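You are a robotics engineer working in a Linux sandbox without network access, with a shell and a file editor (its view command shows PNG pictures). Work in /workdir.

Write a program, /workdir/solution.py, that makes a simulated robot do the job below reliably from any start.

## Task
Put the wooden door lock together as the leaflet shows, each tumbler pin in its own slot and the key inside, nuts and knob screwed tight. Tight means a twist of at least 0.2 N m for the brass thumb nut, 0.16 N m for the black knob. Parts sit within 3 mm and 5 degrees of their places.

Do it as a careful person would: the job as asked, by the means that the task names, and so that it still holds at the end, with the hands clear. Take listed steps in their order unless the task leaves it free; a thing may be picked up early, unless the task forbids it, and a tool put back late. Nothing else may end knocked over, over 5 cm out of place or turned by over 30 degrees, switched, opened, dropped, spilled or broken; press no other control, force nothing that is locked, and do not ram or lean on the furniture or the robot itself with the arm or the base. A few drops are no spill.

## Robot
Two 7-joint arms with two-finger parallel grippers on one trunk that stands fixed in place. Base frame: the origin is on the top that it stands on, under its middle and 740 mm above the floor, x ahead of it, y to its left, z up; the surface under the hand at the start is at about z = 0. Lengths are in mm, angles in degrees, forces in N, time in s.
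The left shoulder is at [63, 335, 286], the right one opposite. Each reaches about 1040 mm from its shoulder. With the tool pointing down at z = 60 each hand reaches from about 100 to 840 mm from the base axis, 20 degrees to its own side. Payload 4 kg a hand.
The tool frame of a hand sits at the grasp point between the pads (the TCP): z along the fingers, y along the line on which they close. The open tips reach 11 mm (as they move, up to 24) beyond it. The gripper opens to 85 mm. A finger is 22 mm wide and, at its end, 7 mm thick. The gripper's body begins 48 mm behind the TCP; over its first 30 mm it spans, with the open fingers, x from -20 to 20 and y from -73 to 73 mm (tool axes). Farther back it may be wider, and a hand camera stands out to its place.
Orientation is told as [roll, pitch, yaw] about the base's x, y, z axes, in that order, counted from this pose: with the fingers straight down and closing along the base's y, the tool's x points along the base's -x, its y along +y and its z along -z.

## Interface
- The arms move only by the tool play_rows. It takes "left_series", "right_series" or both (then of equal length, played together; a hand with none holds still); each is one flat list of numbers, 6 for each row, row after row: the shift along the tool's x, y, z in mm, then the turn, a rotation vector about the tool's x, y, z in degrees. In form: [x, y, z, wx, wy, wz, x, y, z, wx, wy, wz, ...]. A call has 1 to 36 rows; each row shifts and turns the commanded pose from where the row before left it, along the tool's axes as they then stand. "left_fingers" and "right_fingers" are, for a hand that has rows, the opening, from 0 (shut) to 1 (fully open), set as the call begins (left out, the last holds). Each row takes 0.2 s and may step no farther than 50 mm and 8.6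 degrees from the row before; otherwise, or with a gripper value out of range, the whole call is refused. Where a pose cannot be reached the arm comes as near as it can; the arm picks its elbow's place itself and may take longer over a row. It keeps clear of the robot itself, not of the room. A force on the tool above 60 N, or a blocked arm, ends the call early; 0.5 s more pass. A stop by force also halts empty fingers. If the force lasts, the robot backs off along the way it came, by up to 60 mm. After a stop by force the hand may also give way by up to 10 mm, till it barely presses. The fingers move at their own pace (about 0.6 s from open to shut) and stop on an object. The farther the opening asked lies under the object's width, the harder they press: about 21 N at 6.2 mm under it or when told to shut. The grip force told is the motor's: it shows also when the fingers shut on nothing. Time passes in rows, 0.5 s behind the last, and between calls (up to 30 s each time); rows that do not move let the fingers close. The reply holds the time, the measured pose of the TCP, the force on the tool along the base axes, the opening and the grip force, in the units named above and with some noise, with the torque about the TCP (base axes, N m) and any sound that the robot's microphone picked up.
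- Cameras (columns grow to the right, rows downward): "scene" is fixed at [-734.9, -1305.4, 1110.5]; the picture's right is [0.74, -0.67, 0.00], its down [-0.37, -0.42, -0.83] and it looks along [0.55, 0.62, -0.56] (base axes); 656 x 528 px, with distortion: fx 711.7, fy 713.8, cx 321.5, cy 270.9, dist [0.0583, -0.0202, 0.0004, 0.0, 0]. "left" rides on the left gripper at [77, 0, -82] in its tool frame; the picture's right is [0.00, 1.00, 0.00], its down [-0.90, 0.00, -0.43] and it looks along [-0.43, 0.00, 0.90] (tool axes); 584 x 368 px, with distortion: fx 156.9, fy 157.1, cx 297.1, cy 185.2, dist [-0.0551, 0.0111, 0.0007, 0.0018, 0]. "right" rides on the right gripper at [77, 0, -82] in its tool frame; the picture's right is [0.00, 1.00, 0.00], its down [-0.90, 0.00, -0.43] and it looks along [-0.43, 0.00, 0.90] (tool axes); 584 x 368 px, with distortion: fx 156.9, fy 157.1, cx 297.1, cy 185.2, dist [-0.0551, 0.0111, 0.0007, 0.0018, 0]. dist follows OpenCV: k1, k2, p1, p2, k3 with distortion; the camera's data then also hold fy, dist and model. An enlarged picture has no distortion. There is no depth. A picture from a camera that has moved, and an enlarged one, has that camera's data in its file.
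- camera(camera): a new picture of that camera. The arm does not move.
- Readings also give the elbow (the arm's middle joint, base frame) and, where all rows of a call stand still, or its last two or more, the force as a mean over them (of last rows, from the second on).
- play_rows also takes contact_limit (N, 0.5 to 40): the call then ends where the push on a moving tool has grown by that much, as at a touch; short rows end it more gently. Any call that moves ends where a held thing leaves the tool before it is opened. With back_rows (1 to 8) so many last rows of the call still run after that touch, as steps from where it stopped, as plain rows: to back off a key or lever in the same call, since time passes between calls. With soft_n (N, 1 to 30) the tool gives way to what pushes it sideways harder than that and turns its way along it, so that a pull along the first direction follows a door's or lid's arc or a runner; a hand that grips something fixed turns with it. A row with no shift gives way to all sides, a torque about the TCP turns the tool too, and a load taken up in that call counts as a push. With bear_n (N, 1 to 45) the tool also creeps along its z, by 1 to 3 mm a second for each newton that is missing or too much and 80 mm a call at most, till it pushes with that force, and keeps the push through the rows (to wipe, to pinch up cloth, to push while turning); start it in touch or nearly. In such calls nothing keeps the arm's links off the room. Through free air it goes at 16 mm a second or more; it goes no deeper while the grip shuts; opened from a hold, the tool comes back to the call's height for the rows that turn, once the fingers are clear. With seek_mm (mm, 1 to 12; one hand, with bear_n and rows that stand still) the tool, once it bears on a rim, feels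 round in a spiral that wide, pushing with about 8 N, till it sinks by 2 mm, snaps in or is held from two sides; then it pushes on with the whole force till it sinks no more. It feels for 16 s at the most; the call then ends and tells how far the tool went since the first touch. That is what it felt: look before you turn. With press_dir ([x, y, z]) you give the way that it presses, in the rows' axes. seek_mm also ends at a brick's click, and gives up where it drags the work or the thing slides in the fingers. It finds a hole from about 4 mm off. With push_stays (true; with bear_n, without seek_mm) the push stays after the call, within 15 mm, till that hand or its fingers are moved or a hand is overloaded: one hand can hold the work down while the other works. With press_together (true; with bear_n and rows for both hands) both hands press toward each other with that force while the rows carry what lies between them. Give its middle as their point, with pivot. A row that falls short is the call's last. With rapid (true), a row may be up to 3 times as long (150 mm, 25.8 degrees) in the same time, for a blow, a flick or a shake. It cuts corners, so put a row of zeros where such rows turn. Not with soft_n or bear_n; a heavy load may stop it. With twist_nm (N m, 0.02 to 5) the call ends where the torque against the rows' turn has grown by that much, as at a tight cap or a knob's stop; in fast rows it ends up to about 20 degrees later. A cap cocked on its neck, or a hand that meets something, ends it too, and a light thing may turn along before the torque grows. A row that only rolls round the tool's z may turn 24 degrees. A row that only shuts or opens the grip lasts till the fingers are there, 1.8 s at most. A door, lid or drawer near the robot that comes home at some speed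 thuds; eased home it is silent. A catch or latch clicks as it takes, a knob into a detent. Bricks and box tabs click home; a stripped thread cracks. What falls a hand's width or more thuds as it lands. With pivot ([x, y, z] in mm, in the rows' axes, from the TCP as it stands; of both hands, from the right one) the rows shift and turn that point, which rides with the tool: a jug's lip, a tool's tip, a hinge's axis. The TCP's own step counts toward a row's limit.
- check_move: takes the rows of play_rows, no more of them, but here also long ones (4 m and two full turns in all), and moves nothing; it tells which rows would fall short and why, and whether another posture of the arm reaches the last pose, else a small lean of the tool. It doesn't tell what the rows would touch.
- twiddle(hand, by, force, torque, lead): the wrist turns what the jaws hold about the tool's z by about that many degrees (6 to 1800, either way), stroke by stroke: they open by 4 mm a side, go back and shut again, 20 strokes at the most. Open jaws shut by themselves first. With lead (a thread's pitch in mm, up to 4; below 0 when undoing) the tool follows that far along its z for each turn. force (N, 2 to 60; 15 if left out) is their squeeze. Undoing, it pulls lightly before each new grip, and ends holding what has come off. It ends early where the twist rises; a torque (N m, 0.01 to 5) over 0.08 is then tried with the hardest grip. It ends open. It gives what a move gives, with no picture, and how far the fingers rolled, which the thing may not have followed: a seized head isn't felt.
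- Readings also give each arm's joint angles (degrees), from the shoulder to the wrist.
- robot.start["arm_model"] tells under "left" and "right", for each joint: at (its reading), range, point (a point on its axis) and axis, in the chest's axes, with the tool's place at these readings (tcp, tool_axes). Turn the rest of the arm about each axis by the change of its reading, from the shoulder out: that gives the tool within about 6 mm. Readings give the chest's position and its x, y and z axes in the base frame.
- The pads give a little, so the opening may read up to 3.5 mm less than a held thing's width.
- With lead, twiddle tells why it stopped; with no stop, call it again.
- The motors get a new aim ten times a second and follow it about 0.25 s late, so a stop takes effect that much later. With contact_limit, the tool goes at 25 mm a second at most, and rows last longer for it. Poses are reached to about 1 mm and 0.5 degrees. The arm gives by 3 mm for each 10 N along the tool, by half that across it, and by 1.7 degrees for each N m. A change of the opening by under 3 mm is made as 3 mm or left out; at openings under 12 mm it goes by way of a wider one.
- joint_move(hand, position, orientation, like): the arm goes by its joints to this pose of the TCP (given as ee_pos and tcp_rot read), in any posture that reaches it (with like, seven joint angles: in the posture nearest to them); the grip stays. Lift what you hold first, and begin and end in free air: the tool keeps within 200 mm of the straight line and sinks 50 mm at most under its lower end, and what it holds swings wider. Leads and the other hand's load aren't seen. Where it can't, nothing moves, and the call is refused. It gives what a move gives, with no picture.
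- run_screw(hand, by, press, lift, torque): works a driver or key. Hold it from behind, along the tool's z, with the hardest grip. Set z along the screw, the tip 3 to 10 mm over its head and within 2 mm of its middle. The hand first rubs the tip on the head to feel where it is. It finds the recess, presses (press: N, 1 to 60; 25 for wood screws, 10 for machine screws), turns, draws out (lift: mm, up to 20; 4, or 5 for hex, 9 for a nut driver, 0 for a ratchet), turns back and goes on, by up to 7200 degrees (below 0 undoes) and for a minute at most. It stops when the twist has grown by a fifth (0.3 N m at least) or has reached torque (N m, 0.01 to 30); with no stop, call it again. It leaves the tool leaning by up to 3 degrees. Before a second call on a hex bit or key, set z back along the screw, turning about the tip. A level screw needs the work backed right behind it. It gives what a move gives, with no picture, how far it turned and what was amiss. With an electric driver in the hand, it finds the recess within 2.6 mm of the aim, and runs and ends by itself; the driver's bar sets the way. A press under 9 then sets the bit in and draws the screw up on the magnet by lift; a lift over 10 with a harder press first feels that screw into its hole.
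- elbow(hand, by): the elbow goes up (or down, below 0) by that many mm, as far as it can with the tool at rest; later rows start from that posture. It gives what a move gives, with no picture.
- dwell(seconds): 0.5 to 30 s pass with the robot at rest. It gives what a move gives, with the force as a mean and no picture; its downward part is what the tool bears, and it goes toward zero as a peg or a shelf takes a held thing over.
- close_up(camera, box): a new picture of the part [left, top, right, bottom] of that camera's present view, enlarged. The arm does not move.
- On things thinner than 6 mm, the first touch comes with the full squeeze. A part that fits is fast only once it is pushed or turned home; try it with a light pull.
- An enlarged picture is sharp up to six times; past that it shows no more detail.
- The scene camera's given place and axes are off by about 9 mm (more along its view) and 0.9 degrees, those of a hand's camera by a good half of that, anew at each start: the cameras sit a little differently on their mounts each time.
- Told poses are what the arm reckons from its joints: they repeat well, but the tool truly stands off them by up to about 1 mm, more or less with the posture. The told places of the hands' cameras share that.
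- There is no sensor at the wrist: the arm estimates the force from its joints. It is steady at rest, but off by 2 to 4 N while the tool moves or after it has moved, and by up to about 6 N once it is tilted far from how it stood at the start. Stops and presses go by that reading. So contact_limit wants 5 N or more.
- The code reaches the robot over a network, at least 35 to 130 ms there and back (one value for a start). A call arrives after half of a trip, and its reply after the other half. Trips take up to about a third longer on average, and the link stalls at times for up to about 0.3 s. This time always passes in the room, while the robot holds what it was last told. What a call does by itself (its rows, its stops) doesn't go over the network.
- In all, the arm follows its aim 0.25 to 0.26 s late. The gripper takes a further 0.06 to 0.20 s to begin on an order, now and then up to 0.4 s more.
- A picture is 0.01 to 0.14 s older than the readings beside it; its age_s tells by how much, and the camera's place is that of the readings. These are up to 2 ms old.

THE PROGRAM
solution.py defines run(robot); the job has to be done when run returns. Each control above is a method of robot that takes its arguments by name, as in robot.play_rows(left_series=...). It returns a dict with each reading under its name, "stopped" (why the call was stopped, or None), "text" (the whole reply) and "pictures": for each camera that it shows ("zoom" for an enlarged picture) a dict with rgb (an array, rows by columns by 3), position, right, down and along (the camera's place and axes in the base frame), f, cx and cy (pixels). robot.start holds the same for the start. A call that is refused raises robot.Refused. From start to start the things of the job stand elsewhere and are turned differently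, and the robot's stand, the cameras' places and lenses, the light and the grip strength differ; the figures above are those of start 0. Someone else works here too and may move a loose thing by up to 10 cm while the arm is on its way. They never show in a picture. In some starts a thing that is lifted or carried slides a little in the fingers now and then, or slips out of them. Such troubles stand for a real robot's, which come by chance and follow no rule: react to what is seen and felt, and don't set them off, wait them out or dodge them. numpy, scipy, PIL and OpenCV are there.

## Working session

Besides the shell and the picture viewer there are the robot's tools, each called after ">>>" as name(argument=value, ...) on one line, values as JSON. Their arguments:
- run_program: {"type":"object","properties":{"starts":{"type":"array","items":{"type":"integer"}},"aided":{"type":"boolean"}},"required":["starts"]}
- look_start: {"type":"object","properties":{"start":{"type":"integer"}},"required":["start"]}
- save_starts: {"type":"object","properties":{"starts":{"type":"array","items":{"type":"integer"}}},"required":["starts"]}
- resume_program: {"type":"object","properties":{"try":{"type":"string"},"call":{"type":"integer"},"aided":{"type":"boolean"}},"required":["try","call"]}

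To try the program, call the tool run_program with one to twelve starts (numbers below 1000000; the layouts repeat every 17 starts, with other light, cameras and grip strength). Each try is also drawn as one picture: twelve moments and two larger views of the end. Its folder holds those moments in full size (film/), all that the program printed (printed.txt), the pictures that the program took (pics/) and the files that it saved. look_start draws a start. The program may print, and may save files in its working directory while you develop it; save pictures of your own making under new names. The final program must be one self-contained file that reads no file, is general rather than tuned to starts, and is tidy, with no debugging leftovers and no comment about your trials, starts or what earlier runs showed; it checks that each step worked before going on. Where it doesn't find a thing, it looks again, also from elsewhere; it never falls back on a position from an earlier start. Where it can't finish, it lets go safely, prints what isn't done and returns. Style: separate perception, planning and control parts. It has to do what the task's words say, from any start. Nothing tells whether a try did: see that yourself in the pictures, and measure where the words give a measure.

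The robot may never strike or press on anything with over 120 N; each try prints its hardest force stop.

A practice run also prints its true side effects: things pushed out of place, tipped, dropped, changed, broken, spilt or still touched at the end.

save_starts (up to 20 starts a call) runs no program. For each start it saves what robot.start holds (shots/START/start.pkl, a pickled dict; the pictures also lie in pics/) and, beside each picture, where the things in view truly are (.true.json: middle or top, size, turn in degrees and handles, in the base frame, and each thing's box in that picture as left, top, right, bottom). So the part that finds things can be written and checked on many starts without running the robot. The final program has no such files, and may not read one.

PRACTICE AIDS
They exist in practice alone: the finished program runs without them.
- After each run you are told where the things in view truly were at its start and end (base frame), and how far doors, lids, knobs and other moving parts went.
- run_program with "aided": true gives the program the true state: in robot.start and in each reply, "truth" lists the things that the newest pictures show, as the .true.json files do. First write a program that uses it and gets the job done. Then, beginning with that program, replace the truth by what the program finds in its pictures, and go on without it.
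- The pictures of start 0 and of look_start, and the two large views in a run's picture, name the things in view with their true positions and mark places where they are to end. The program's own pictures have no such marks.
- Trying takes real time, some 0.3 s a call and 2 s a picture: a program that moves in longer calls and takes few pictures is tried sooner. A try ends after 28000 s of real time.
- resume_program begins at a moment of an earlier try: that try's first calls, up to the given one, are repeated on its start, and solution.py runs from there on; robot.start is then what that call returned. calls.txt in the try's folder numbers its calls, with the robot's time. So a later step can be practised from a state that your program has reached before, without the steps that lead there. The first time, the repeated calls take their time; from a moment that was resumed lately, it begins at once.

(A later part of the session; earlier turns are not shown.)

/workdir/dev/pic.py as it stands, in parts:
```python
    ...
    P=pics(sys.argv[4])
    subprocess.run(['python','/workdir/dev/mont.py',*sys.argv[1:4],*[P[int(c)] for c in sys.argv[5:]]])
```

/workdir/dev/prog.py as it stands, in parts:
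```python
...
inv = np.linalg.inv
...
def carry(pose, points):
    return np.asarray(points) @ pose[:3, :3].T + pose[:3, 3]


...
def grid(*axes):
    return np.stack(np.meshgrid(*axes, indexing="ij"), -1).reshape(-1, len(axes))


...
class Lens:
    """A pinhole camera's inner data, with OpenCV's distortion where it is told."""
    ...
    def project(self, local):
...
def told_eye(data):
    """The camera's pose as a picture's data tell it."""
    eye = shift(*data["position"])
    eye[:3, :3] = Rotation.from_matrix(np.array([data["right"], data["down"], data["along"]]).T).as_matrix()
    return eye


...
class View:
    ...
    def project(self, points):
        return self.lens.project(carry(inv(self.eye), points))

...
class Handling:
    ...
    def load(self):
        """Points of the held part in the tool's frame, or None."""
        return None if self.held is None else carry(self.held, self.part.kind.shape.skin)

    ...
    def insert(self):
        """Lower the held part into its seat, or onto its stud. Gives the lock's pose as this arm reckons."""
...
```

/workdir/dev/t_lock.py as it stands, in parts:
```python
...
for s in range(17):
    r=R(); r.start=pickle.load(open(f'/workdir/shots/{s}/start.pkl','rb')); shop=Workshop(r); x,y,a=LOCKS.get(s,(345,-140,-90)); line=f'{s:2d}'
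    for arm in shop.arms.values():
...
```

```bash
cd /workdir; sed -n 255,365p src/e_job.py
```

```text
    def search_round(self, part, hint, place, reach, distance, least=0.0):
        """The best sighting of a part at a hinted pose or around a place, from up to three sides.

        One side will do for a part that is clearly as hinted or on the bench, or if no lead has the `least` support."""
        def nearness(_, eye):
            return sum(max(0.0, 110 - norm((eye - place_of(plan.pictures[0].eye))[:2])) / 3 for plan in plans)

        plans, leads = [], []
        for _ in range(3):
            with contextlib.suppress(Setback):
                self.take_stand(place * (1, 1, 0), distance, None, nearness)
                if hint is not None:
                    leads.append(self.glance(self.arm, part, hint))
                    if leads[-1].support > CLEAR and same_lie(part.kind.shape, hint, leads[-1].pose):
                        return leads[-1]
                if (plan := self.scan(self.arm, part, place, reach)).bench:
                    plans.append(plan)
                    leads += self.search_bench(self.arm, part, plan)
            if best_at_rest(part.kind, leads).support > CLEAR or best_of(leads).support < least:
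                return best_at_rest(part.kind, leads)
        if len(plans) < 2:
            return best_at_rest(part.kind, leads)
        return self.search_jointly(part, plans, [lead.pose for lead in leads], place, reach)

    def hunt(self, part, place, reach=170, distance=280, least=0.0):
        """Look for a part around a place, and once more from closer by where that leaves a doubt."""
        hint, part.pose = part.pose, None
        seen = self.search_round(part, hint, place, reach, distance, least)
        if max(least, DOUBTFUL) < seen.support < (SURE + CLEAR) / 2:
            place = carry(seen.pose, part.kind.shape.middle)
            seen = best_of([seen, self.search_round(part, seen.pose, place, 50, 220)])
        note("HUNT", part.kind.name, seen.support and show(seen.pose @ shift(*part.kind.shape.middle)), seen.support, true_of(part.kind, place if seen.pose is None else place_of(seen.pose)))  #DBG
        if seen.support > SURE or (seen.support > FAIR and on_bench(part.kind, seen.pose)):
            self.shop.note_place(part, seen.pose)

    def recover(self, part, place):
        """Look for a part that has got away near a place, and at the loose ones that it may have pushed."""
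        if part.pose is None or part.lost_at is None:
            part.lost_at = place
        self.hunt(part, place)
        for other in self.shop.neighbours(part) if part.pose is not None else ():
            with contextlib.suppress(Setback):
                self.check_resting(self.arm, other)

    def find(self, seat):
        """The parts that could go in a seat and whose places are known, after as many looks as that takes."""
        def known():
            return [part for part in self.shop.loose() if part.kind is seat.kind]

        part = next(part for part in self.shop.parts if part.kind is seat.kind and not part.seat)
        for offset, place in zip(self.SURVEYS, (place_of(self.shop.lock), part.lost_at, None)):
            if not known():
                self.survey(offset)
            if not known() and place is not None:
                self.hunt(part, place, reach=220, distance=330)
        if not known():
            raise Setback(f"the {seat.kind.name} is nowhere to be seen")
        return known()

    def glance(self, arm, part, pose):
        """The sighting of a loose part in a close-up of where it should be."""
        picture = arm.picture(surroundings(part.kind.shape, pose))
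        seen = sight_loose(part.kind, pose, picture, self.shop.covers(part))
        note("resting", part.kind.name, show(inv(pose) @ seen.pose), seen.support)  #DBG
        keep("resting", [picture], kind=part.kind.name, guess=pose, pose=seen.pose)  #DBG
        return seen

    def check_resting(self, arm, part):
        """Look at a part that the hand is about to take, and for it if it isn't as it was."""
        known = part.pose
        plain, least = (CLEAR, FAIR) if on_bench(part.kind, known) else (SURE, LIKELY)
        seen = self.glance(arm, part, known)
        if seen.support < plain:
            other = best_at_rest(part.kind, self.search_bench(arm, part, self.scan(arm, part, place_of(known), 110)))
            seen = other if other.support > max(FAIR, seen.support + 0.05) else seen
        if seen.support < least:
            raise Setback(f"the {part.kind.name} isn't where it was")
        self.shop.note_place(part, seen.pose)

    def check_held(self, arm, part, held, covers=()):
        """Look at the part in the hand. Gives its pose in the tool's frame."""
        shape = part.kind.shape
        near = shape.skin[norm(carry(held, shape.skin), axis=1) < 110]
        picture = arm.picture(carry(arm.tool @ held, grid(*zip(near.min(0) - 8, near.max(0) + 8))))
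        seen = sight_held(part.kind, picture.tool @ held, [picture], covers)
        note("held", part.kind.name, show(shift(0, 0, -18) @ inv(picture.tool) @ seen.pose @ inv(held) @ shift(0, 0, 18)), seen.support, arm.opening)  #DBG
        keep("held", [picture], kind=part.kind.name, guess=picture.tool @ held, pose=seen.pose)  #DBG
        if seen.support < LIKELY:
            raise Setback(f"the {part.kind.name} can't be made out in the hand")
        return inv(picture.tool) @ seen.pose

    def check_lock(self, arm, point, covers=()):
        """Where the lock stands as this arm reckons in its present posture, above all around a point."""
        shop = self.shop
        covers = [(part.kind.shape, part.pose) for part in shop.parts if part.seat] + list(covers)
        view = View(arm.camera, arm.tool, arm.opening)
        edges = carry(shop.lock, LOCK.edges_from(carry(inv(shop.lock), place_of(view.eye)))[0])
        edges = edges[view.shows(edges, covers)]
        picture = arm.picture(np.r_[[point], edges[np.argsort(norm(edges - point, axis=1))[:250]]])
        frame = shift(*point) @ spin(Z, heading(shop.lock))
        seen = fit(LOCK, shop.lock, [picture], FIXED, (2.5, 1.5, 0.8, 0.5), covers, frame)
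        note("lockfit", show(inv(shop.lock) @ seen.pose), seen.support)  #DBG
        keep("lockfit", [picture], guess=shop.lock, pose=seen.pose, covers=[(s.boxes, s.drums, p) for s, p in covers])  #DBG
        return seen.pose if seen.support > LIKELY else shop.lock

    def check_seated(self, arm, part, seat, lock):
        """Look at a part in a seat. Gives how far it is off, or None if it isn't seen there."""
        goal = lock @ seat.pose
        picture = arm.picture(surroundings(part.kind.shape, goal))
        seen = sight_seated(seat, goal, picture, self.shop.bodies(part))
        note("CHECK", part.kind.name, show(inv(goal) @ seen.pose), seen.support)  #DBG
```

```bash
cd /workdir; sed -n 1,330p src/b_perception.py
```

```text
# ======================================================================================
# Perception
# ======================================================================================

Sighting = namedtuple("Sighting", "pose support")
RESTING = (30, 30, 0.7, 0.3, 0.3, 30)
UNMOVED = (0.7, 1, 0.3, 0.3, 0.3, 0.5)
SLID = (3, 1, 1.5, 0.4, 4, 0.6)
FIXED = (2, 2, 0.7, 0.15, 0.15, 0.4)
THREADED = (0.7, 0.7, 3, 0.2, 0.2, 0.2)
UNBOUND = (30, 30, 30, 10, 10, 30)
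BEYOND_DOUBT, CLEAR, SURE, FAIR, LIKELY, DOUBTFUL, FAINT = 0.85, 0.76, 0.6, 0.52, 0.45, 0.33, 0.2


class Lens:
    """A pinhole camera's inner data, with OpenCV's distortion where it is told."""

    def __init__(self, data):
        self.focal = np.array([data["f"], data.get("fy", data["f"])], float)
        self.centre = np.array([data["cx"], data["cy"]], float)
        self.dist = data.get("dist")
        self.size = np.array(data["rgb"].shape[1::-1])

    def project(self, local):
        flat = local[..., :2] / np.maximum(local[..., 2:], 1.0)
        if self.dist is not None:
            k1, k2, p1, p2, k3 = self.dist
            x, y = flat[..., 0], flat[..., 1]
            r2 = x * x + y * y
            bulge = 1 + r2 * (k1 + r2 * (k2 + r2 * k3))
            flat = np.stack([x * bulge + 2 * p1 * x * y + p2 * (r2 + 2 * x * x),
                             y * bulge + p1 * (r2 + 2 * y * y) + 2 * p2 * x * y], -1)
        return self.centre + self.focal * flat


def told_eye(data):
    """The camera's pose as a picture's data tell it."""
    eye = shift(*data["position"])
    eye[:3, :3] = Rotation.from_matrix(np.array([data["right"], data["down"], data["along"]]).T).as_matrix()
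    return eye


class Camera:
    """A hand's camera: its full view's lens and its place on the tool, as told and as measured."""

    def __init__(self, data, tool):
        self.lens = Lens(data)
        self.told_mount = inv(tool) @ told_eye(data)
        self.mount = self.told_mount

    def box_around(self, tool, points):
        """The part of the full view that holds the points, with the view's own proportions."""
        pixels = self.lens.project(carry(inv(tool @ self.mount), points))
        low, high = (np.clip(edge, 0, self.lens.size) for edge in (pixels.min(0), pixels.max(0)))
        size = self.lens.size * np.clip(((high - low + 6) / self.lens.size).max(), 1 / 6, 1)
        corner = np.clip((low + high - size) / 2, 0, self.lens.size - size)
        return [int(round(v)) for v in (*corner, *(corner + size))]


class View:
    """What a hand's camera has in sight with the tool at a pose and the fingers so far open."""

    def __init__(self, camera, tool, opening):
        self.camera, self.lens, self.tool, self.hand = camera, camera.lens, tool, hand_outline(round(opening))
        self.opening = opening  #DBG

    @property
    def eye(self):
        return self.tool @ self.camera.mount

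    def project(self, points):
        return self.lens.project(carry(inv(self.eye), points))

    def scale(self, point):
        """Pixels to the millimetre at this point."""
        return self.lens.focal[0] / max(carry(inv(self.eye), point)[2], 30.0)

    def shows(self, points, covers=()):
        """Which points lie in the frame, hidden neither by the hand nor by the (shape, pose) covers."""
        local = carry(inv(self.eye), points)
        pixels = self.lens.project(local)
        shown = (local[:, 2] > 20) & (pixels > 3).all(1) & (pixels < self.lens.size - 4).all(1)
        for shape, pose in ((self.hand, self.tool), *covers):
            back = inv(pose)
            shown[shown] = ~shape.hides(carry(back, place_of(self.eye)), carry(back, points[shown]))
        return shown


class Picture(View):
    """A picture of such a view. Its own data give the tool's turn more finely than the readings do."""

    def __init__(self, data, camera, tool_place, opening):
        super().__init__(camera, told_eye(data) @ inv(camera.told_mount), opening)
        self.tool[:3, 3] = tool_place
        self.lens, self.rgb = Lens(data), data["rgb"]
        self.tone = cv2.GaussianBlur(16 * np.sqrt(self.rgb.astype(np.float32) + 10), (0, 0), 0.7)


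def sample(image, pixels, how=cv2.INTER_LINEAR):
    """An image's values at a table of pixel positions."""
    pixels = pixels.astype(np.float32)
    return cv2.remap(image, pixels[..., 0], pixels[..., 1], how, borderMode=cv2.BORDER_REPLICATE)


def match_edges(shape, pose, picture, reach, covers, frame):
    """Seek each visible edge of a shape within `reach` to either side of where it should be.

    For each edge point this gives how far off an edge was found (mm), how strong that is, how that
    offset changes with a twist of the shape in `frame`, and the size of a pixel there."""
    points, directions = shape.edges_from(carry(inv(pose), place_of(picture.eye)))
    points, directions = carry(pose, points), directions @ pose[:3, :3].T
    shown = picture.shows(points, covers)
    for cover, cover_pose in covers:
        shown[shown] = cover.distance(carry(inv(cover_pose), points[shown])) > 1.5
    points, directions = points[shown], directions[shown]
    pixels = picture.project(points)
    slopes = np.stack([picture.project(points + 0.1 * axis) - pixels for axis in (X, Y, Z)], 2) / 0.1
    along = np.einsum("nij,nj->ni", slopes, directions)
    clear = norm(along, axis=1) > 0.3 * norm(slopes, axis=(1, 2)) / np.sqrt(2)
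    if clear.sum() < 4:
        return np.zeros((0, 9))
    points, pixels, slopes, along = points[clear], pixels[clear], slopes[clear], along[clear]
    along /= norm(along, axis=1, keepdims=True)
    across = along[:, ::-1] * (1, -1)
    pull = np.einsum("ni,nij->nj", across, slopes)
    scale = norm(pull, axis=1)
    limit = np.maximum(reach * scale, 1.6)
    steps = np.arange(-np.ceil(limit.max()) - 1.5, np.ceil(limit.max()) + 1.6, 0.5)
    line = pixels[:, None] + steps[:, None] * across[:, None]
    profile = sum(sample(picture.tone, line + k * along[:, None], cv2.INTER_CUBIC) for k in (-1.5, 0, 1.5)) / 3
    rise = norm(profile[:, 2:] - profile[:, :-2], axis=2)
    before, here, after, steps = rise[:, :-2], rise[:, 1:-1], rise[:, 2:], steps[2:-2]
    peak = (here >= before) & (here > after) & (np.abs(steps) <= limit[:, None])
    merit = peak * np.minimum(here, 25) * np.exp(-(steps / limit[:, None]) ** 2)
    best = np.arange(len(points)), merit.argmax(1)
    bend = np.minimum(before[best] - 2 * here[best] + after[best], -1e-6)
    offset = steps[best[1]] + 0.25 * np.clip((before[best] - after[best]) / bend, -1, 1)
    pull = pull / scale[:, None] @ frame[:3, :3]
    turn = np.radians(np.cross(carry(inv(frame), points), pull))
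    return np.c_[offset / scale, here[best] * peak[best], 1 / scale, pull, turn]


def fit(shape, guess, pictures, spread, reaches=(3, 2, 1, 0.6), covers=(), frame=None):
    """Move a shape from a guessed pose till its edges lie on those of the pictures.

    `spread` tells how far the guess may be off along and about the axes of `frame`. The support
    is the share of the shape's visible edges that the pictures then show."""
    frame = guess if frame is None else frame
    prior, twist, pose = np.diag(1 / np.square(spread, dtype=float)), np.zeros(6), guess
    for reach in (*reaches, reaches[-1]):
        found = np.concatenate([match_edges(shape, pose, p, reach, covers, frame) for p in pictures])
        if len(found) < 12:
            return Sighting(guess, 0.0)
        offset, strength, pixel, slopes = found[:, 0], found[:, 1], found[:, 2], found[:, 3:]
        noise = np.maximum(0.15, 0.4 * pixel)
        trust = np.clip((strength - 1.5) / 8, 0, 1) / (2 * noise) ** 2
        step = np.zeros(6)
        for width in (0.6, 0.4, 0.25, 0.25):
            weight = trust / (1 + ((offset - slopes @ step) / np.maximum(noise, width * reach)) ** 2) ** 2
            normal = slopes.T * weight
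            step = np.linalg.solve(normal @ slopes + prior, normal @ offset - prior @ twist)
        twist += step
        pose = frame @ from_twist(twist) @ inv(frame) @ guess
        close = np.abs(offset - slopes @ step) < np.maximum(0.45, 0.8 * pixel)
    return Sighting(pose, support_of(close * np.clip((strength - 1.5) / 3, 0, 1), slopes[:, :3]))


def support_of(shown, normals):
    """How well edges bear a pose out: from the share that is shown, over all and in the weakest direction."""
    share, slack = shown.mean(), 3 * np.eye(3)
    weakest = eigh(normals.T * shown @ normals + share * slack, normals.T @ normals + slack, eigvals_only=True)[0]
    return float(np.sqrt(share * max(weakest, 0)))


def best_of(sightings):
    return max(filter(None, sightings), key=lambda sighting: sighting.support, default=Sighting(None, 0.0))


def best_at_rest(kind, sightings):
    """The best of the sightings that have the part on the bench in one of its ways to rest."""
    return best_of(seen for seen in sightings if on_bench(kind, seen.pose))


def distinct(sightings, mm, degrees):
    """Of sightings in order of support, those that are worth a closer look and don't repeat a better one."""
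    kept = []
    for seen in sightings:
        if seen.support > FAINT and not any(alike(seen.pose, other.pose, mm, degrees) for other in kept):
            kept.append(seen)
    return kept


def colour_of(tone):
    """Log brightness, red over green and green over blue."""
    red, green, blue = np.moveaxis(2 * np.log(np.maximum(tone, 1.0)), -1, 0)
    return np.stack([green, red - green, green - blue], -1)


def tint_misfit(colour, tint):
    """How far a colour, counted from the bench's, is from a tint; 1 is the rim of what is usual."""
    return np.abs((colour - tint[0]) / tint[1]).max(-1)


def top_edges(shape, rest):
    """The upper edges of a shape at rest: their heights, and their places and outward normals as complex numbers."""
    up = rest[2, :3]
    points, directions = shape.edges_from(1e5 * up)
    top = (np.abs(directions @ up) < 0.8) & (shape.distance(points + 3 * up) > 0.2)
    keep = np.flatnonzero(top)[::max(1, top.sum() // 70)]
    points, directions = carry(rest, points[keep]), directions[keep] @ rest[:3, :3].T
    spots, normals = points @ (1, 1j, 0), np.exp(1j * np.angle(directions @ (1j, -1, 0)))
    return points[:, 2], spots, np.where(((spots - spots.mean()) / normals).real < 0, -normals, normals)


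class PlanView:
    """Pictures redrawn from straight above on a grid, for any height of the things in them."""

    def __init__(self, pictures, frame, low, high, cell, covers=()):
        self.pictures, self.frame, self.covers = pictures, frame, list(covers)
        self.low, self.cell = np.asarray(low, float), cell
        axes = [np.arange(a, b, cell) for a, b in zip(low, high)]
        self.size = tuple(len(axis) for axis in axes)
        self.places = carry(frame, grid(*axes, [0.0]))
        self.layers, self.bench = {}, {}
        for picture in pictures:
            bare = self.places[::7][picture.shows(self.places[::7], covers)]
            if len(bare) > 20:
                tones = sample(picture.tone, picture.project(bare)[None, :30000])[0]
                self.bench[picture] = np.median(colour_of(tones), 0)

    def layer(self, height):
        """The edges, as complex numbers with twice their normal's angle, and the colours at a height."""
        if height not in self.layers:
            points = self.places + height * Z
            edges, colours = np.zeros(self.size, np.complex64), np.zeros((*self.size, 3), np.float32)
            total = np.full(self.size, 1e-9, np.float32)
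            for picture, bench in self.bench.items():
                shown = cv2.erode(np.uint8(picture.shows(points, self.covers).reshape(self.size)), np.ones((3, 3)))
                if not shown.any():
                    continue
                blur = 0.4 * self.cell * picture.scale(points[shown.ravel() > 0].mean(0))
                pixels = picture.project(points).reshape(*self.size, 2)
                tone = sample(cv2.GaussianBlur(picture.tone, (0, 0), blur), pixels)
                dx, dy = (cv2.Scharr(tone, -1, j, 1 - j) / 32 for j in (0, 1))
                edge = ((dx + 1j * dy) ** 2).sum(2) / ((dx * dx + dy * dy).sum(2) + 60)
                ray = points - place_of(picture.eye)
                weight = shown * (np.abs(ray[:, 2]) / norm(ray, axis=1)).reshape(self.size) ** 8
                edges, total = edges + weight * edge, total + weight
                colours = colours + weight[..., None] * (colour_of(tone) - bench)
            self.layers[height] = ((edges / total).astype(np.complex64), colours / total[..., None], total > 2e-9)
        return self.layers[height]

    def search(self, shape, rest, count, allowed, turns=360):
        """The likeliest poses of a shape that lies as in `rest`, but turned, and shifted to an allowed cell.

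        Its four sides are scored apart, so that one strong edge counts for less than a faint outline."""
        heights, spots, normals = top_edges(shape, rest)
        heights, level = np.unique(np.round(heights / 3) * 3, return_inverse=True)
        sides = np.round(np.angle(normals) / (np.pi / 2)) % 4 == np.arange(4)[:, None]
        sizes, reach = np.maximum(sides.sum(1), 1), np.abs(spots).max() / self.cell
        pad = int(reach) + 2
        stack = np.pad([self.layer(height)[0] for height in heights], ((0, 0), (pad, pad), (pad, pad)))
        rows, columns = np.nonzero(allowed)
        starts = (rows + pad) * stack.shape[2] + columns + pad
        yaws = np.arange(0, max(turns, 1), 360 / np.ceil(4 * reach if turns else 1))
        scores = np.zeros((len(yaws), len(starts)), np.float32)
        for score, turn in zip(scores, np.exp(1j * np.radians(yaws))):
            at = np.round(spots * turn / self.cell)
            offsets = ((level * stack.shape[1] + at.real) * stack.shape[2] + at.imag).astype(int)
            weights = (sides / sizes[:, None] * np.conj(normals * turn) ** 2).astype(np.complex64)
            means = np.einsum("ij,jk->ik", weights, stack.take(offsets[:, None] + starts)).real
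            score[:] = np.exp(np.average(np.log(np.maximum(means, 0) + 0.02), 0, np.sqrt(sizes)))
        leads = []
        while len(leads) < count and scores.size and scores.max() > 0.035:
            yaw, cell = np.unravel_index(scores.argmax(), scores.shape)
            place = self.low + self.cell * np.array([rows[cell], columns[cell]])
            leads.append(Sighting(self.frame @ shift(*place) @ spin(Z, yaws[yaw]) @ rest, scores.max()))
            near = np.hypot(rows - rows[cell], columns - columns[cell]) * self.cell < max(10, shape.radius / 8)
            scores[np.ix_(np.abs(wrap(yaws - yaws[yaw])) < 20, near)] = 0
        return leads


class Relief:
    """Where a kind of part may be around a place, from pictures taken at several stands.

    Space is cut into cells. A cell's evidence is high where the stands agree on a surface that no known
    thing accounts for, and where they all see the part's colour in front of another one.
    Poses come in bulk here, as arrays of rotations and of the places of the part's middle."""

    LEVEL = 30.0
    QUARTER_TURNS = np.float32(Rotation.create_group("O").as_matrix())

    def __init__(self, kind, stands, place, half, known):
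        plans = [PlanView(pictures, shift(*place[:2]), (-half, -half), (half, half), 2.0) for pictures in stands]
        self.shape, self.ups = kind.shape, np.transpose([rest[2, :3] for rest in kind.rests])
        self.eyes = [place_of(pictures[0].eye) for pictures in stands]
        self.layers = [plan.layer(self.LEVEL) for plan in plans]
        self.low, self.cell = np.r_[place[:2] - half, -6.0], np.array([2.0, 2.0, 3.0])
        self.size = np.array([*plans[0].size, 40])
        axes = [low + cell * np.arange(size) for low, cell, size in zip(self.low, self.cell, self.size)]
        tints = [self.tints(kind, plan, eye, known) for plan, eye in zip(plans, self.eyes)]
        votes = np.stack([sum(self.seen_at(height, *pair) for pair in zip(self.eyes, tints)) for height in axes[2]], 2)
        tinted, stark = (votes[..., i] / (votes[..., 2] + 0.25) for i in (0, 1))
        match, gap = np.stack([self.agreement(height) for height in axes[2]], 2), self.gaps(axes, known)
        foremost = np.clip(1 - (match.max(2, keepdims=True) - match) / 0.25, 0, 1)
        weight = np.clip(gap / 6 - 0.2, 0.1, 1) * foremost * (0.3 + 0.7 * tinted ** 2)
        evidence = match * np.where(match > 0, weight, 0.3) + 0.7 * stark ** 3 * (gap > 0)
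        self.evidence = gaussian_filter(np.pad(evidence[1:-1, 1:-1, 1:-1], 1), 1.0)
        self.filled = np.float32((gap < -2.5) | (axes[2] == axes[2][-1]))
        self.edges = {blur: [(1 + blur) * np.pad(gaussian_filter(edges, blur)[1:-1, 1:-1], 1)
                             for edges, _, _ in self.layers] for blur in (0.5, 1.5)}

    def tints(self, kind, plan, eye, known):
        """Maps for one stand: of the kind's tint, of that tint where it differs from what is behind, and of sight."""
        _, colours, shown = plan.layer(self.LEVEL)
        ground = eye + (plan.places + self.LEVEL * Z - eye) * eye[2] / (eye[2] - self.LEVEL)
        things = [(piece, pose) for shape, pose in known for piece in ((PLATE, CASE) if shape is LOCK else (shape,))]
        things.sort(key=lambda thing: carry(thing[1], thing[0].corners)[:, 2].min())
        behind, oddness = np.zeros(len(ground), int), np.zeros(shown.shape)
        for number, (shape, pose) in enumerate(things, 1):
            behind[shape.hides(carry(inv(pose), eye), carry(inv(pose), ground))] = number
        for number in np.unique(behind[shown.ravel()]):
            area = shown & (behind.reshape(shown.shape) == number)
            low, high = np.percentile(colours[area], (15, 85), axis=0)
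            oddness[area] = tint_misfit(colours[area], ((low + high) / 2, (high - low) / 2 + (0.08, 0.02, 0.02)))
        tinted = np.clip(1.8 - tint_misfit(colours, kind.tint), 0, 1) * shown
        return np.stack([tinted, tinted * np.clip(oddness - 0.8, 0, 1), shown], 2)
```

```bash
cd /workdir; sed -n 330,671p src/b_perception.py
```

```text
    def seen_at(self, height, eye, image):
        """A stand's map redrawn as though all that it shows were at this height."""
        scale = (eye[2] - self.LEVEL) / (eye[2] - height)
        warp = np.c_[scale * np.eye(2), (1 - scale) * ((eye - self.low) / self.cell)[1::-1]]
        flags = cv2.INTER_LINEAR | cv2.WARP_INVERSE_MAP
        return cv2.warpAffine(np.float32(image), warp, image.shape[1::-1], flags=flags)

    def gaps(self, axes, known):
        """How far each cell is from the bench and from the known things close to it."""
        gap = np.tile(np.float32(axes[2]), (*self.size[:2], 1))
        for shape, pose in known:
            block = tuple(slice(*np.searchsorted(axis, (ends.min() - 8, ends.max() + 8)))
                          for axis, ends in zip(axes, carry(pose, shape.corners).T))
            cells = grid(*(axis[span] for axis, span in zip(axes, block)))
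            gap[block] = np.minimum(gap[block], shape.distance(carry(inv(pose), cells)).reshape(gap[block].shape))
        return gap

    def agreement(self, height):
        """How alike the stands' pictures are in their detail, when all they show is taken to be at this height."""
        def nearby(image):
            return cv2.GaussianBlur(image.sum(2), (0, 0), 1.3)

        details = []
        for eye, (_, colours, shown) in zip(self.eyes, self.layers):
            colours, shown = self.seen_at(height, eye, colours), self.seen_at(height, eye, shown)
            details.append((colours - cv2.GaussianBlur(colours, (0, 0), 1.5), cv2.erode(shown, np.ones((7, 7)))))
        pairs = [(2 * nearby(a * b) / (nearby(a * a + b * b) + 3e-4) - 0.3, shown_a * shown_b)
                 for (a, shown_a), (b, shown_b) in itertools.combinations(details, 2)]
        return sum(match * shown for match, shown in pairs) / (1 + sum(shown for _, shown in pairs))

    def bulk(self, turns, places):
        """How much evidence lies on the part's upper faces, less its share that is sunk into known things."""
        points, normals = self.shape.facets
        cells = (turns @ points + np.float32(places - self.low)[..., None]) / np.float32(self.cell[:, None]) + 0.5
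        cells = np.ravel_multi_index(tuple(np.int32(cells).swapaxes(0, 1)), self.size, "clip")
        upward = np.maximum(turns[:, 2] @ normals, 0)
        return (upward * self.evidence.take(cells) - 0.3 * self.filled.take(cells)).mean(1)

    def outline(self, turns, places, blur):
        """How well the part's edges lie on those that each stand shows."""
        (sides, dashes), scores = self.shape.aspects, []
        for eye, edges in zip(self.eyes, self.edges[blur]):
            rays = np.float32(places - eye)
            rays = turns @ dashes[(np.einsum("ni,nij->nj", -rays, turns) @ sides).argmax(1)] + rays[..., None]
            flat = rays[:, :2] / rays[:, 2:] * np.float32((self.LEVEL - eye[2]) / self.cell[0])
            starts, ends = np.split(flat, 2, axis=2)
            cells = np.int32(starts + np.float32((eye - self.low) / self.cell + 0.5)[:2, None])
            found = edges.take(np.ravel_multi_index(tuple(cells.swapaxes(0, 1)), edges.shape, "clip"))
            x, y = (ends - starts).swapaxes(0, 1)
            scores.append(((found.real * (y * y - x * x) - 2 * found.imag * x * y) / (x * x + y * y + 1e-6)).mean(1))
        return np.mean(scores, 0)

    def scores(self, turns, places, blur=None):
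        """The poses' worth: by their bulk alone, or with their outlines against edges that are so much blurred.

        A pose that is more than a quarter turn from every way to rest is worth nothing."""
        lots = [(turns[i:i + 1500], places[i:i + 1500]) for i in range(0, len(turns), 1500)]
        worth = np.concatenate([self.bulk(*lot) for lot in lots])
        if blur is not None:
            worth = np.maximum(worth, 1e-4) ** 0.35 * np.concatenate([self.outline(*lot, blur) for lot in lots])
        return worth * ((turns[:, 2] @ self.ups).max(1) > -0.1)

    def scattered(self, count):
        """Chance poses that each lay an upper face of the part on some evidence."""
        points, normals = self.shape.facets
        turns = np.float32(Rotation.random(3 * count).as_matrix())
        turns = turns[np.ptp(turns[:, 2] @ self.shape.corners.T, axis=1) < 115][:count]
        odds = np.maximum(gaussian_filter(self.evidence, (3, 3, 0)), 1e-9).ravel().astype(float) ** 3
        cells = np.transpose(np.unravel_index(RANDOM.choice(len(odds), len(turns), p=odds / odds.sum()), self.size))
        upper = (RANDOM.random((len(turns), points.shape[1])) * (turns[:, 2] @ normals > 0.4)).argmax(1)
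        return turns, self.low + self.cell * cells - np.einsum("nij,jn->ni", turns, points[:, upper])

    def bettered(self, turns, places, step, blur, leaps):
        """For each pose, the best of it and eleven variants about a step away, and its score.

        With leaps, some variants are rolled, flipped or slid lengthwise."""
        half, count = (self.shape.high - self.shape.low) / 2, len(turns)
        lengthwise, levers = np.eye(3)[half.argmax()], np.sqrt(half @ half - half ** 2)
        changes = RANDOM.normal(size=(count, 12, 6)) * (RANDOM.random((count, 12, 6)) < 0.45)
        changes *= step * np.r_[np.sqrt(half / half.min()), 1 / levers]
        changes[:, 0] = 0
        if leaps:
            changes[:, 1:3, 3:] = lengthwise * RANDOM.uniform(-np.pi, np.pi, (count, 2, 1))
            changes[:, 3, 3:] = np.pi * np.eye(3)[RANDOM.integers(3, size=count)]
            changes[:, 4:6] = np.r_[lengthwise, 0, 0, 0] * RANDOM.normal(size=(count, 2, 1)) * half.max() / 4
        changes, turns = changes.reshape(-1, 6), turns.repeat(12, 0)
        places = places.repeat(12, 0) + np.einsum("nij,nj->ni", turns, changes[:, :3])
        turns = turns @ np.float32(Rotation.from_rotvec(changes[:, 3:]).as_matrix())
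        scores = self.scores(turns, places, blur)
        best = 12 * np.arange(count) + scores.reshape(-1, 12).argmax(1)
        return turns[best], places[best], scores[best]

    def search(self, count):
        """The likeliest poses: chance poses, bettered step by step, and at last the best ones turned every way up."""
        turns, places = map(np.concatenate, zip(*(self.scattered(10000) for _ in range(5))))
        scores = self.scores(turns, places)
        stages = [(step, None, False) for step in np.geomspace(8, 4, 5)]
        stages += [(step, 1.5 if step > 1.8 else 0.5, True) for step in np.geomspace(4, 1, 30)]
        for stage, size in zip(stages, np.geomspace(1500, 150, len(stages))):
            kept = spread_out(places, scores, int(size))
            turns, places, scores = self.bettered(turns[kept], places[kept], *stage)
        best = np.argsort(-scores)[:12]
        turns = np.r_[turns, (turns[best, None] @ self.QUARTER_TURNS).reshape(-1, 3, 3)]
        places = np.r_[places, places[best].repeat(len(self.QUARTER_TURNS), 0)]
        for step in np.geomspace(3, 0.7, 20):
            turns, places, scores = self.bettered(turns, places, step, 1.5 if step > 1.8 else 0.5, False)
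        leads = []
        for i in np.argsort(-scores):
            pose = from_twist(np.r_[places[i], Rotation.from_matrix(turns[i]).as_rotvec(degrees=True)])
            pose = pose @ shift(*-self.shape.middle)
            if len(leads) < count and not any(same_lie(self.shape, pose, lead) for lead in leads):
                leads.append(pose)
        return leads


def spread_out(places, scores, count):
    """The indices of the best scores, where each counts for less the more better ones lie close to it."""
    squares = np.int32(places[:, :2] / 25 + RANDOM.random(2)) @ (1000, 1)
    order = np.lexsort((-scores, squares))
    rivals = np.arange(len(order)) - np.searchsorted(squares[order], squares[order])
    return order[np.argsort(-scores[order] / (12 + rivals))[:count]]


def same_lie(shape, a, b):
    """Whether two poses put a shape in about the same place. A round one may be turned about its axis."""
    if len(shape.boxes):
        return alike(a, b, 5, 12)
    return norm(place_of(a) - place_of(b)) < 5 and a[:3, 2] @ b[:3, 2] > 0.98


def bench_colour(plans):
    return np.median([colour for plan in plans for colour in plan.bench.values()], 0)


def tint_match(kind, pose, picture, bench):
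    """1 if a part at this pose has its kind's colour in the picture, down to 0 if it has not."""
    pixels = picture.project(carry(pose, kind.shape.core))
    colour = np.median(colour_of(sample(picture.tone, pixels[None])[0]), 0) - bench
    return float(np.clip(1.8 - tint_misfit(colour, kind.tint), 0, 1))


def judge(kind, guess, plan, covers):
    """A part fitted to the nearest pictures of a plan; a wrong colour lessens its support."""
    core = carry(guess, kind.shape.core)
    shares = {picture: picture.shows(core, covers).mean() for picture in plan.bench}
    pictures = [picture for picture, share in shares.items() if share > max(0.3, 0.7 * max(shares.values()))]
    pictures = sorted(pictures, key=lambda picture: -picture.scale(place_of(guess)))[:3]
    if not pictures:
        return None
    spread = RESTING if on_bench(kind, guess) else UNBOUND
    sightings = [fit(kind.shape, guess, [picture], spread, (4, 2, 1, 0.6), covers, shift(*core.mean(0)))
                 for picture in pictures]
    support = np.mean(sorted(sighting.support for sighting in sightings)[-2:])
    match = max(tint_match(kind, seen.pose, picture, plan.bench[picture]) for seen, picture in zip(sightings, pictures))
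    return Sighting(best_of(sightings).pose, support * match)


def find_parts(kind, plan, others, rests, count):
    """Sightings of a part that lies on the bench as one of the rests, clear of the other things, the best first."""
    found = []
    for rest in rests:
        core = carry(rest, kind.shape.core)
        heights = core[np.hypot(*core[:, :2].T) < 9][:, 2]
        _, colours, shown = plan.layer(np.round((heights.max() + 2.5) / 3) * 3)
        allowed = cv2.dilate((shown & (tint_misfit(colours, kind.tint) < 1.3)).astype(np.uint8), np.ones((3, 3))) > 0
        places = plan.places[allowed.ravel()] + heights.mean() * Z
        allowed[allowed] = np.min([shape.distance(carry(inv(pose), places)) for shape, pose in others], 0) > 3
        turns = 360 if lean(rest) > 45 else 0 if kind.turns == ROUND else 360 / len(kind.turns)
        for guess, _ in plan.search(kind.shape, rest, count, allowed, turns):
            seen = judge(kind, guess, plan, plan.covers + others)
            if seen and abs(gap_to(kind, seen.pose, others)) < 7:
                found.append(seen)
                if seen.support > BEYOND_DOUBT:
                    break
    return sorted(found, key=lambda sighting: -sighting.support)


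def find_anyhow(kind, stands, place, half, covers, leads):
    """Sightings from several stands of a part that may lie any way up and on anything, the best first."""
    pictures = list(itertools.chain(*stands))
    guesses = [*leads, *Relief(kind, stands, place, half, covers).search(24)]
    found = [sight_jointly(kind, guess, pictures, covers) for guess in guesses]
    return sorted(found, key=lambda sighting: -sighting.support)


def sight_jointly(kind, guess, pictures, covers):
    """A part fitted to all the pictures that show it. It counts for less if it floats, and not if it is sunk."""
    core = carry(guess, kind.shape.core)
    pictures = [picture for picture in pictures if picture.shows(core, covers).mean() > 0.15]
    if not pictures:
        return Sighting(guess, 0.0)
    pose, support = fit(kind.shape, guess, pictures, UNBOUND, (3, 1.5, 0.7), covers, shift(*core.mean(0)))
    return Sighting(pose, support * np.interp(gap_to(kind, pose, covers), (-6, -3, 3, 6), (0, 1, 1, 0.9)))


def gap_to(kind, pose, things):
    """How far a part at this pose is from touching the bench or one of the things; below zero if it is sunk in."""
    points = carry(pose, kind.shape.skin)
    return min(points[:, 2].min(), *(shape.distance(carry(inv(at), points)).min() for shape, at in things))


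def on_bench(kind, pose):
    """Whether a part at this pose lies on the bench in one of its ways to rest."""
    return any(frame[2, 2] > 0.998 and abs(frame[2, 3]) < 2.5 for frame in pose @ inv(kind.rests))


def fallen(kind, pose):
    """The pose of a part that has come down from this pose into its nearest way to rest."""
    rest = max(kind.rests, key=lambda rest: rest[2, :3] @ pose[2, :3])
    return levelled(pose @ inv(rest)) @ rest


def settled(kind, pose):
    """The pose, made exact if the part lies on the bench in one of its ways to rest."""
    if kind.turns == ROUND and lean(pose) > 25:
        pose = pose @ spin(Z, np.degrees(np.arctan2(-pose[2, 1], -pose[2, 0])))
    return fallen(kind, pose) if on_bench(kind, pose) else pose


def sight_loose(kind, guess, picture, covers):
    """A part near a guessed pose: at the same height and slant, or else tipped a little."""
    middle = shift(*carry(guess, kind.shape.core).mean(0))
    best = resting = fit(kind.shape, guess, [picture], RESTING, (6, 3, 1.5, 0.7), covers, middle)
    swing = min(22.0, 900 / kind.shape.radius / 2)
    for roll, pitch in grid((0, -swing, swing), (0, -swing, swing)):
        if best.support > (CLEAR if best is resting else 0.9):
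            break
        start = middle @ spin((roll, pitch, 0), 1.0) @ inv(middle) @ guess
        seen = fit(kind.shape, start, [picture], UNBOUND, (8, 5, 3, 1.5, 0.7), covers, middle)
        if seen.support > max(best.support, resting.support + 0.12) and abs(gap_to(kind, seen.pose, covers)) < 3.5:
            best = seen
    if best is not resting:
        flat = fit(kind.shape, fallen(kind, best.pose), [picture], RESTING, (4, 2, 1, 0.7), covers, middle)
        if flat.support > best.support - 0.12 and gap_to(kind, flat.pose, covers) > -3.5:
            return flat
    return best


def in_seat(error):
    """Whether a part that is this far from its seat counts as being in it."""
    return alike(UPRIGHT, error, 2.6, 3.5)


def in_place(seat, pose, lock):
    """Whether a part at this pose fills a seat that has no thread."""
    return not seat.thread and in_seat(seat_error(seat.kind, pose, lock @ seat.pose))


def on_stud(seat, pose, lock):
    """Whether a part at this pose is on the thread of this seat."""
    error = seat_error(seat.kind, pose, lock @ seat.pose)
    depth = seat.rim - seat.pose[2, 3]
    return bool(seat.thread) and error[2, 3] < depth - 2 and alike(UPRIGHT, lifted(error, -error[2, 3]), 8, 12)


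def seat_error(kind, pose, goal):
    """A part's pose in its seat's frame, with the turn taken out that leaves it looking the same."""
    error = inv(goal) @ pose
    turns = [-heading(error)] if kind.turns == ROUND else kind.turns
    return max((error @ spin(Z, turn) for turn in turns), key=np.trace)


def surroundings(shape, pose, margin=12.0):
    """The corners of a box round a part."""
    return carry(pose, grid(*zip(shape.low - margin, shape.high + margin)))


def sight_seated(seat, goal, picture, covers):
    """A part in its seat, whose pose is `goal`, or on its way down the thread."""
    best = fit(seat.kind.shape, goal, [picture], FIXED, (3, 2, 1, 0.6), covers)
    for height in (0, 3, 6) if seat.thread else ():
        seen = fit(seat.kind.shape, lifted(goal, height), [picture], THREADED, (3, 2, 1, 0.6), covers)
        best = seen if height == 0 or seen.support > best.support + 0.05 else best
    return best


def sight_held(kind, guess, pictures, covers):
    """A part between the fingers, where it may have slid or swung from the guessed pose."""
    pads = pictures[0].tool @ shift(0, 0, 18)
    best = fit(kind.shape, guess, pictures, UNMOVED, (1.5, 0.8, 0.5), covers, pads)
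    for x, z, swing in grid((0, -4, 4), (0, 4), (0, -6, 6)):
        if best.support > 0.93 or (best.support > 0.8 and (x or z or swing)):
            break
        start = pads @ shift(x, 0, z) @ spin(Y, swing) @ inv(pads) @ guess
        slid = fit(kind.shape, start, pictures, SLID, (3, 1.5, 0.8, 0.5), covers, pads)
        best = slid if slid.support > best.support + 0.06 else best
    return best


def find_lock(pictures):
    """The best sighting of the lock's base within the arms' reach."""
    plan = PlanView(pictures, np.eye(4), (100, -700), (900, 700), 5.0)
    guesses = [lead.pose for lead in plan.search(LOCK, np.eye(4), 10, plan.layer(30.0)[2])]
    guesses += [guess @ spin(Z, 180) for guess in guesses[:4]]
    return best_of(fit(LOCK, guess, pictures, (30, 30, 6, 0.5, 0.5, 30), (8, 5, 3, 2)) for guess in guesses)


def find_leaflet(pictures, lock):
    """The pose of the leaflet's face: a pale sheet that stands behind the lock. None if there is none."""
    rim = [(x, 0, 0, 1) for x in spaced(-200, 200, 25)]
    rim += [(210 * side, y, -side, 0) for side in (1, -1) for y in spaced(10, 160, 15)]
    rim = np.array(rim, float)
    pairs = np.stack([np.c_[rim[:, :2] + way * 7 * rim[:, 2:], np.zeros(len(rim))] for way in (1, -1)])
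    places = grid(np.arange(-400, 401, 8.0), np.arange(130, 420, 6.0), [0.0]) @ lock[:3, :3].T
    best, best_score = None, 0.2 * len(rim)
    for yaw in range(-14, 15, 2):
        face = lock @ spin(Z, yaw) @ LEAFLET_LEAN
        score = np.zeros(len(places))
        for picture in pictures:
            pixels = picture.project(places[:, None] + carry(face, pairs.reshape(-1, 3)))
            inside, outside = np.split(sample(picture.tone.min(2), pixels), 2, axis=1)
            framed = np.logical_and(*np.split(((pixels > 0) & (pixels < picture.lens.size)).all(2), 2, axis=1))
            score += (framed * np.clip((inside - outside) / 40, -1, 1)).sum(1) / len(pictures)
        if score.max() > best_score:
            best, best_score = shift(*places[score.argmax()]) @ face, score.max()
    return best


def sight_leaflet(guess, pictures):
    """The leaflet's face more exactly, near a guessed pose."""
    seen = fit(SHEET, guess, pictures, (30, 30, 2, 1, 0.3, 10), (14, 8, 4, 2, 1), frame=guess @ inv(LEAFLET_LEAN))
    return levelled(seen.pose) @ LEAFLET_LEAN if seen.support > LIKELY else guess


def solve_mount(camera, views):
    """The camera's place on the tool and the lock's pose that best explain (picture, lock as seen) pairs."""
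    marks = grid([-130, 0, 130], [-80, 0, 80], [15, 50])
    seen = [carry(inv(picture.eye) @ lock, marks) for picture, lock in views]
    first = views[0][1]
    level = shift(*first[:2, 3]) @ spin(Z, heading(first))
    spread = np.array([6, 6, 6, 0.7, 0.7, 0.7, 30, 30, 0.2, 0.03, 0.03, 10])

    def unpack(values):
        return camera.told_mount @ from_twist(values[:6]), level @ from_twist(values[6:])

    def misfits(values):
        mount, lock = unpack(values)
        local = [carry(inv(picture.tool @ mount) @ lock, marks) for picture, _ in views]
        return np.array([a[:, :2] - b[:, :2] * a[:, 2:] / b[:, 2:] for a, b in zip(local, seen)])

    return unpack(least_squares(lambda v: np.r_[misfits(v).ravel(), v / spread], np.zeros(12), x_scale=spread).x)
```

```bash
cd /workdir; ls shots | tr '\n' ' '; ls shots/0; ls runs/034_start73/k | grep stock; cat > dev/t_bench.py <<'EOF'
import sys,pickle,glob,json; sys.path.insert(0,'/workdir/dev')
from prog import *
tiles=[]
for s in range(17):
    d=pickle.load(open(f'/workdir/shots/{s}/start.pkl','rb'))
    sc=d['pictures']['scene']; lens=Lens(sc); eye=told_eye(sc)
    T=json.load(open(glob.glob(f'/workdir/shots/{s}/pics/*scene.true.json')[0]))
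    if s==0: print(T if isinstance(T,list) else list(T))
    xs=np.arange(-500,1500,5.); ys=np.arange(-1000,1000,5.)
    P=grid(xs,ys,[0.]); px=lens.project(carry(inv(eye),P)).reshape(len(xs),len(ys),2)
    im=cv2.remap(sc['rgb'],px[...,0].astype('f4'),px[...,1].astype('f4'),cv2.INTER_LINEAR)
    im=np.ascontiguousarray(im[::-1,::-1])
    for v in range(-400,1500,200):
        r=int((1495-v)/5); cv2.line(im,(0,r),(6,r),(255,0,0),1); cv2.putText(im,str(v),(8,r+3),0,0.3,(255,0,0))
    for v in range(-800,1000,400):
        c=int((995-v)/5); cv2.line(im,(c,0),(c,6),(255,0,0),1); cv2.putText(im,str(v),(c-10,16),0,0.3,(255,0,0))
    cv2.putText(im,str(s),(350,390),0,0.7,(0,0,255),2)
    tiles.append(im)
tiles+= [0*tiles[0]]*(20-len(tiles))
out=np.vstack([np.hstack(tiles[i:i+5]) for i in range(0,20,5)])
cv2.imwrite('/workdir/pics/bench_plan.png',out[...,::-1])
EOF
python dev/t_bench.py | cut -c1-600
```

```text
0 1 10 11 12 13 14 15 16 2 3 4 5 6 7 8 9 pics
start.pkl
001_stock.pkl
1020_stock.pkl
1088_stock.pkl
142_stock.pkl
212_stock.pkl
358_stock.pkl
508_stock.pkl
573_stock.pkl
613_stock.pkl
673_stock.pkl
821_stock.pkl
935_stock.pkl
['time_s', 'things']
```

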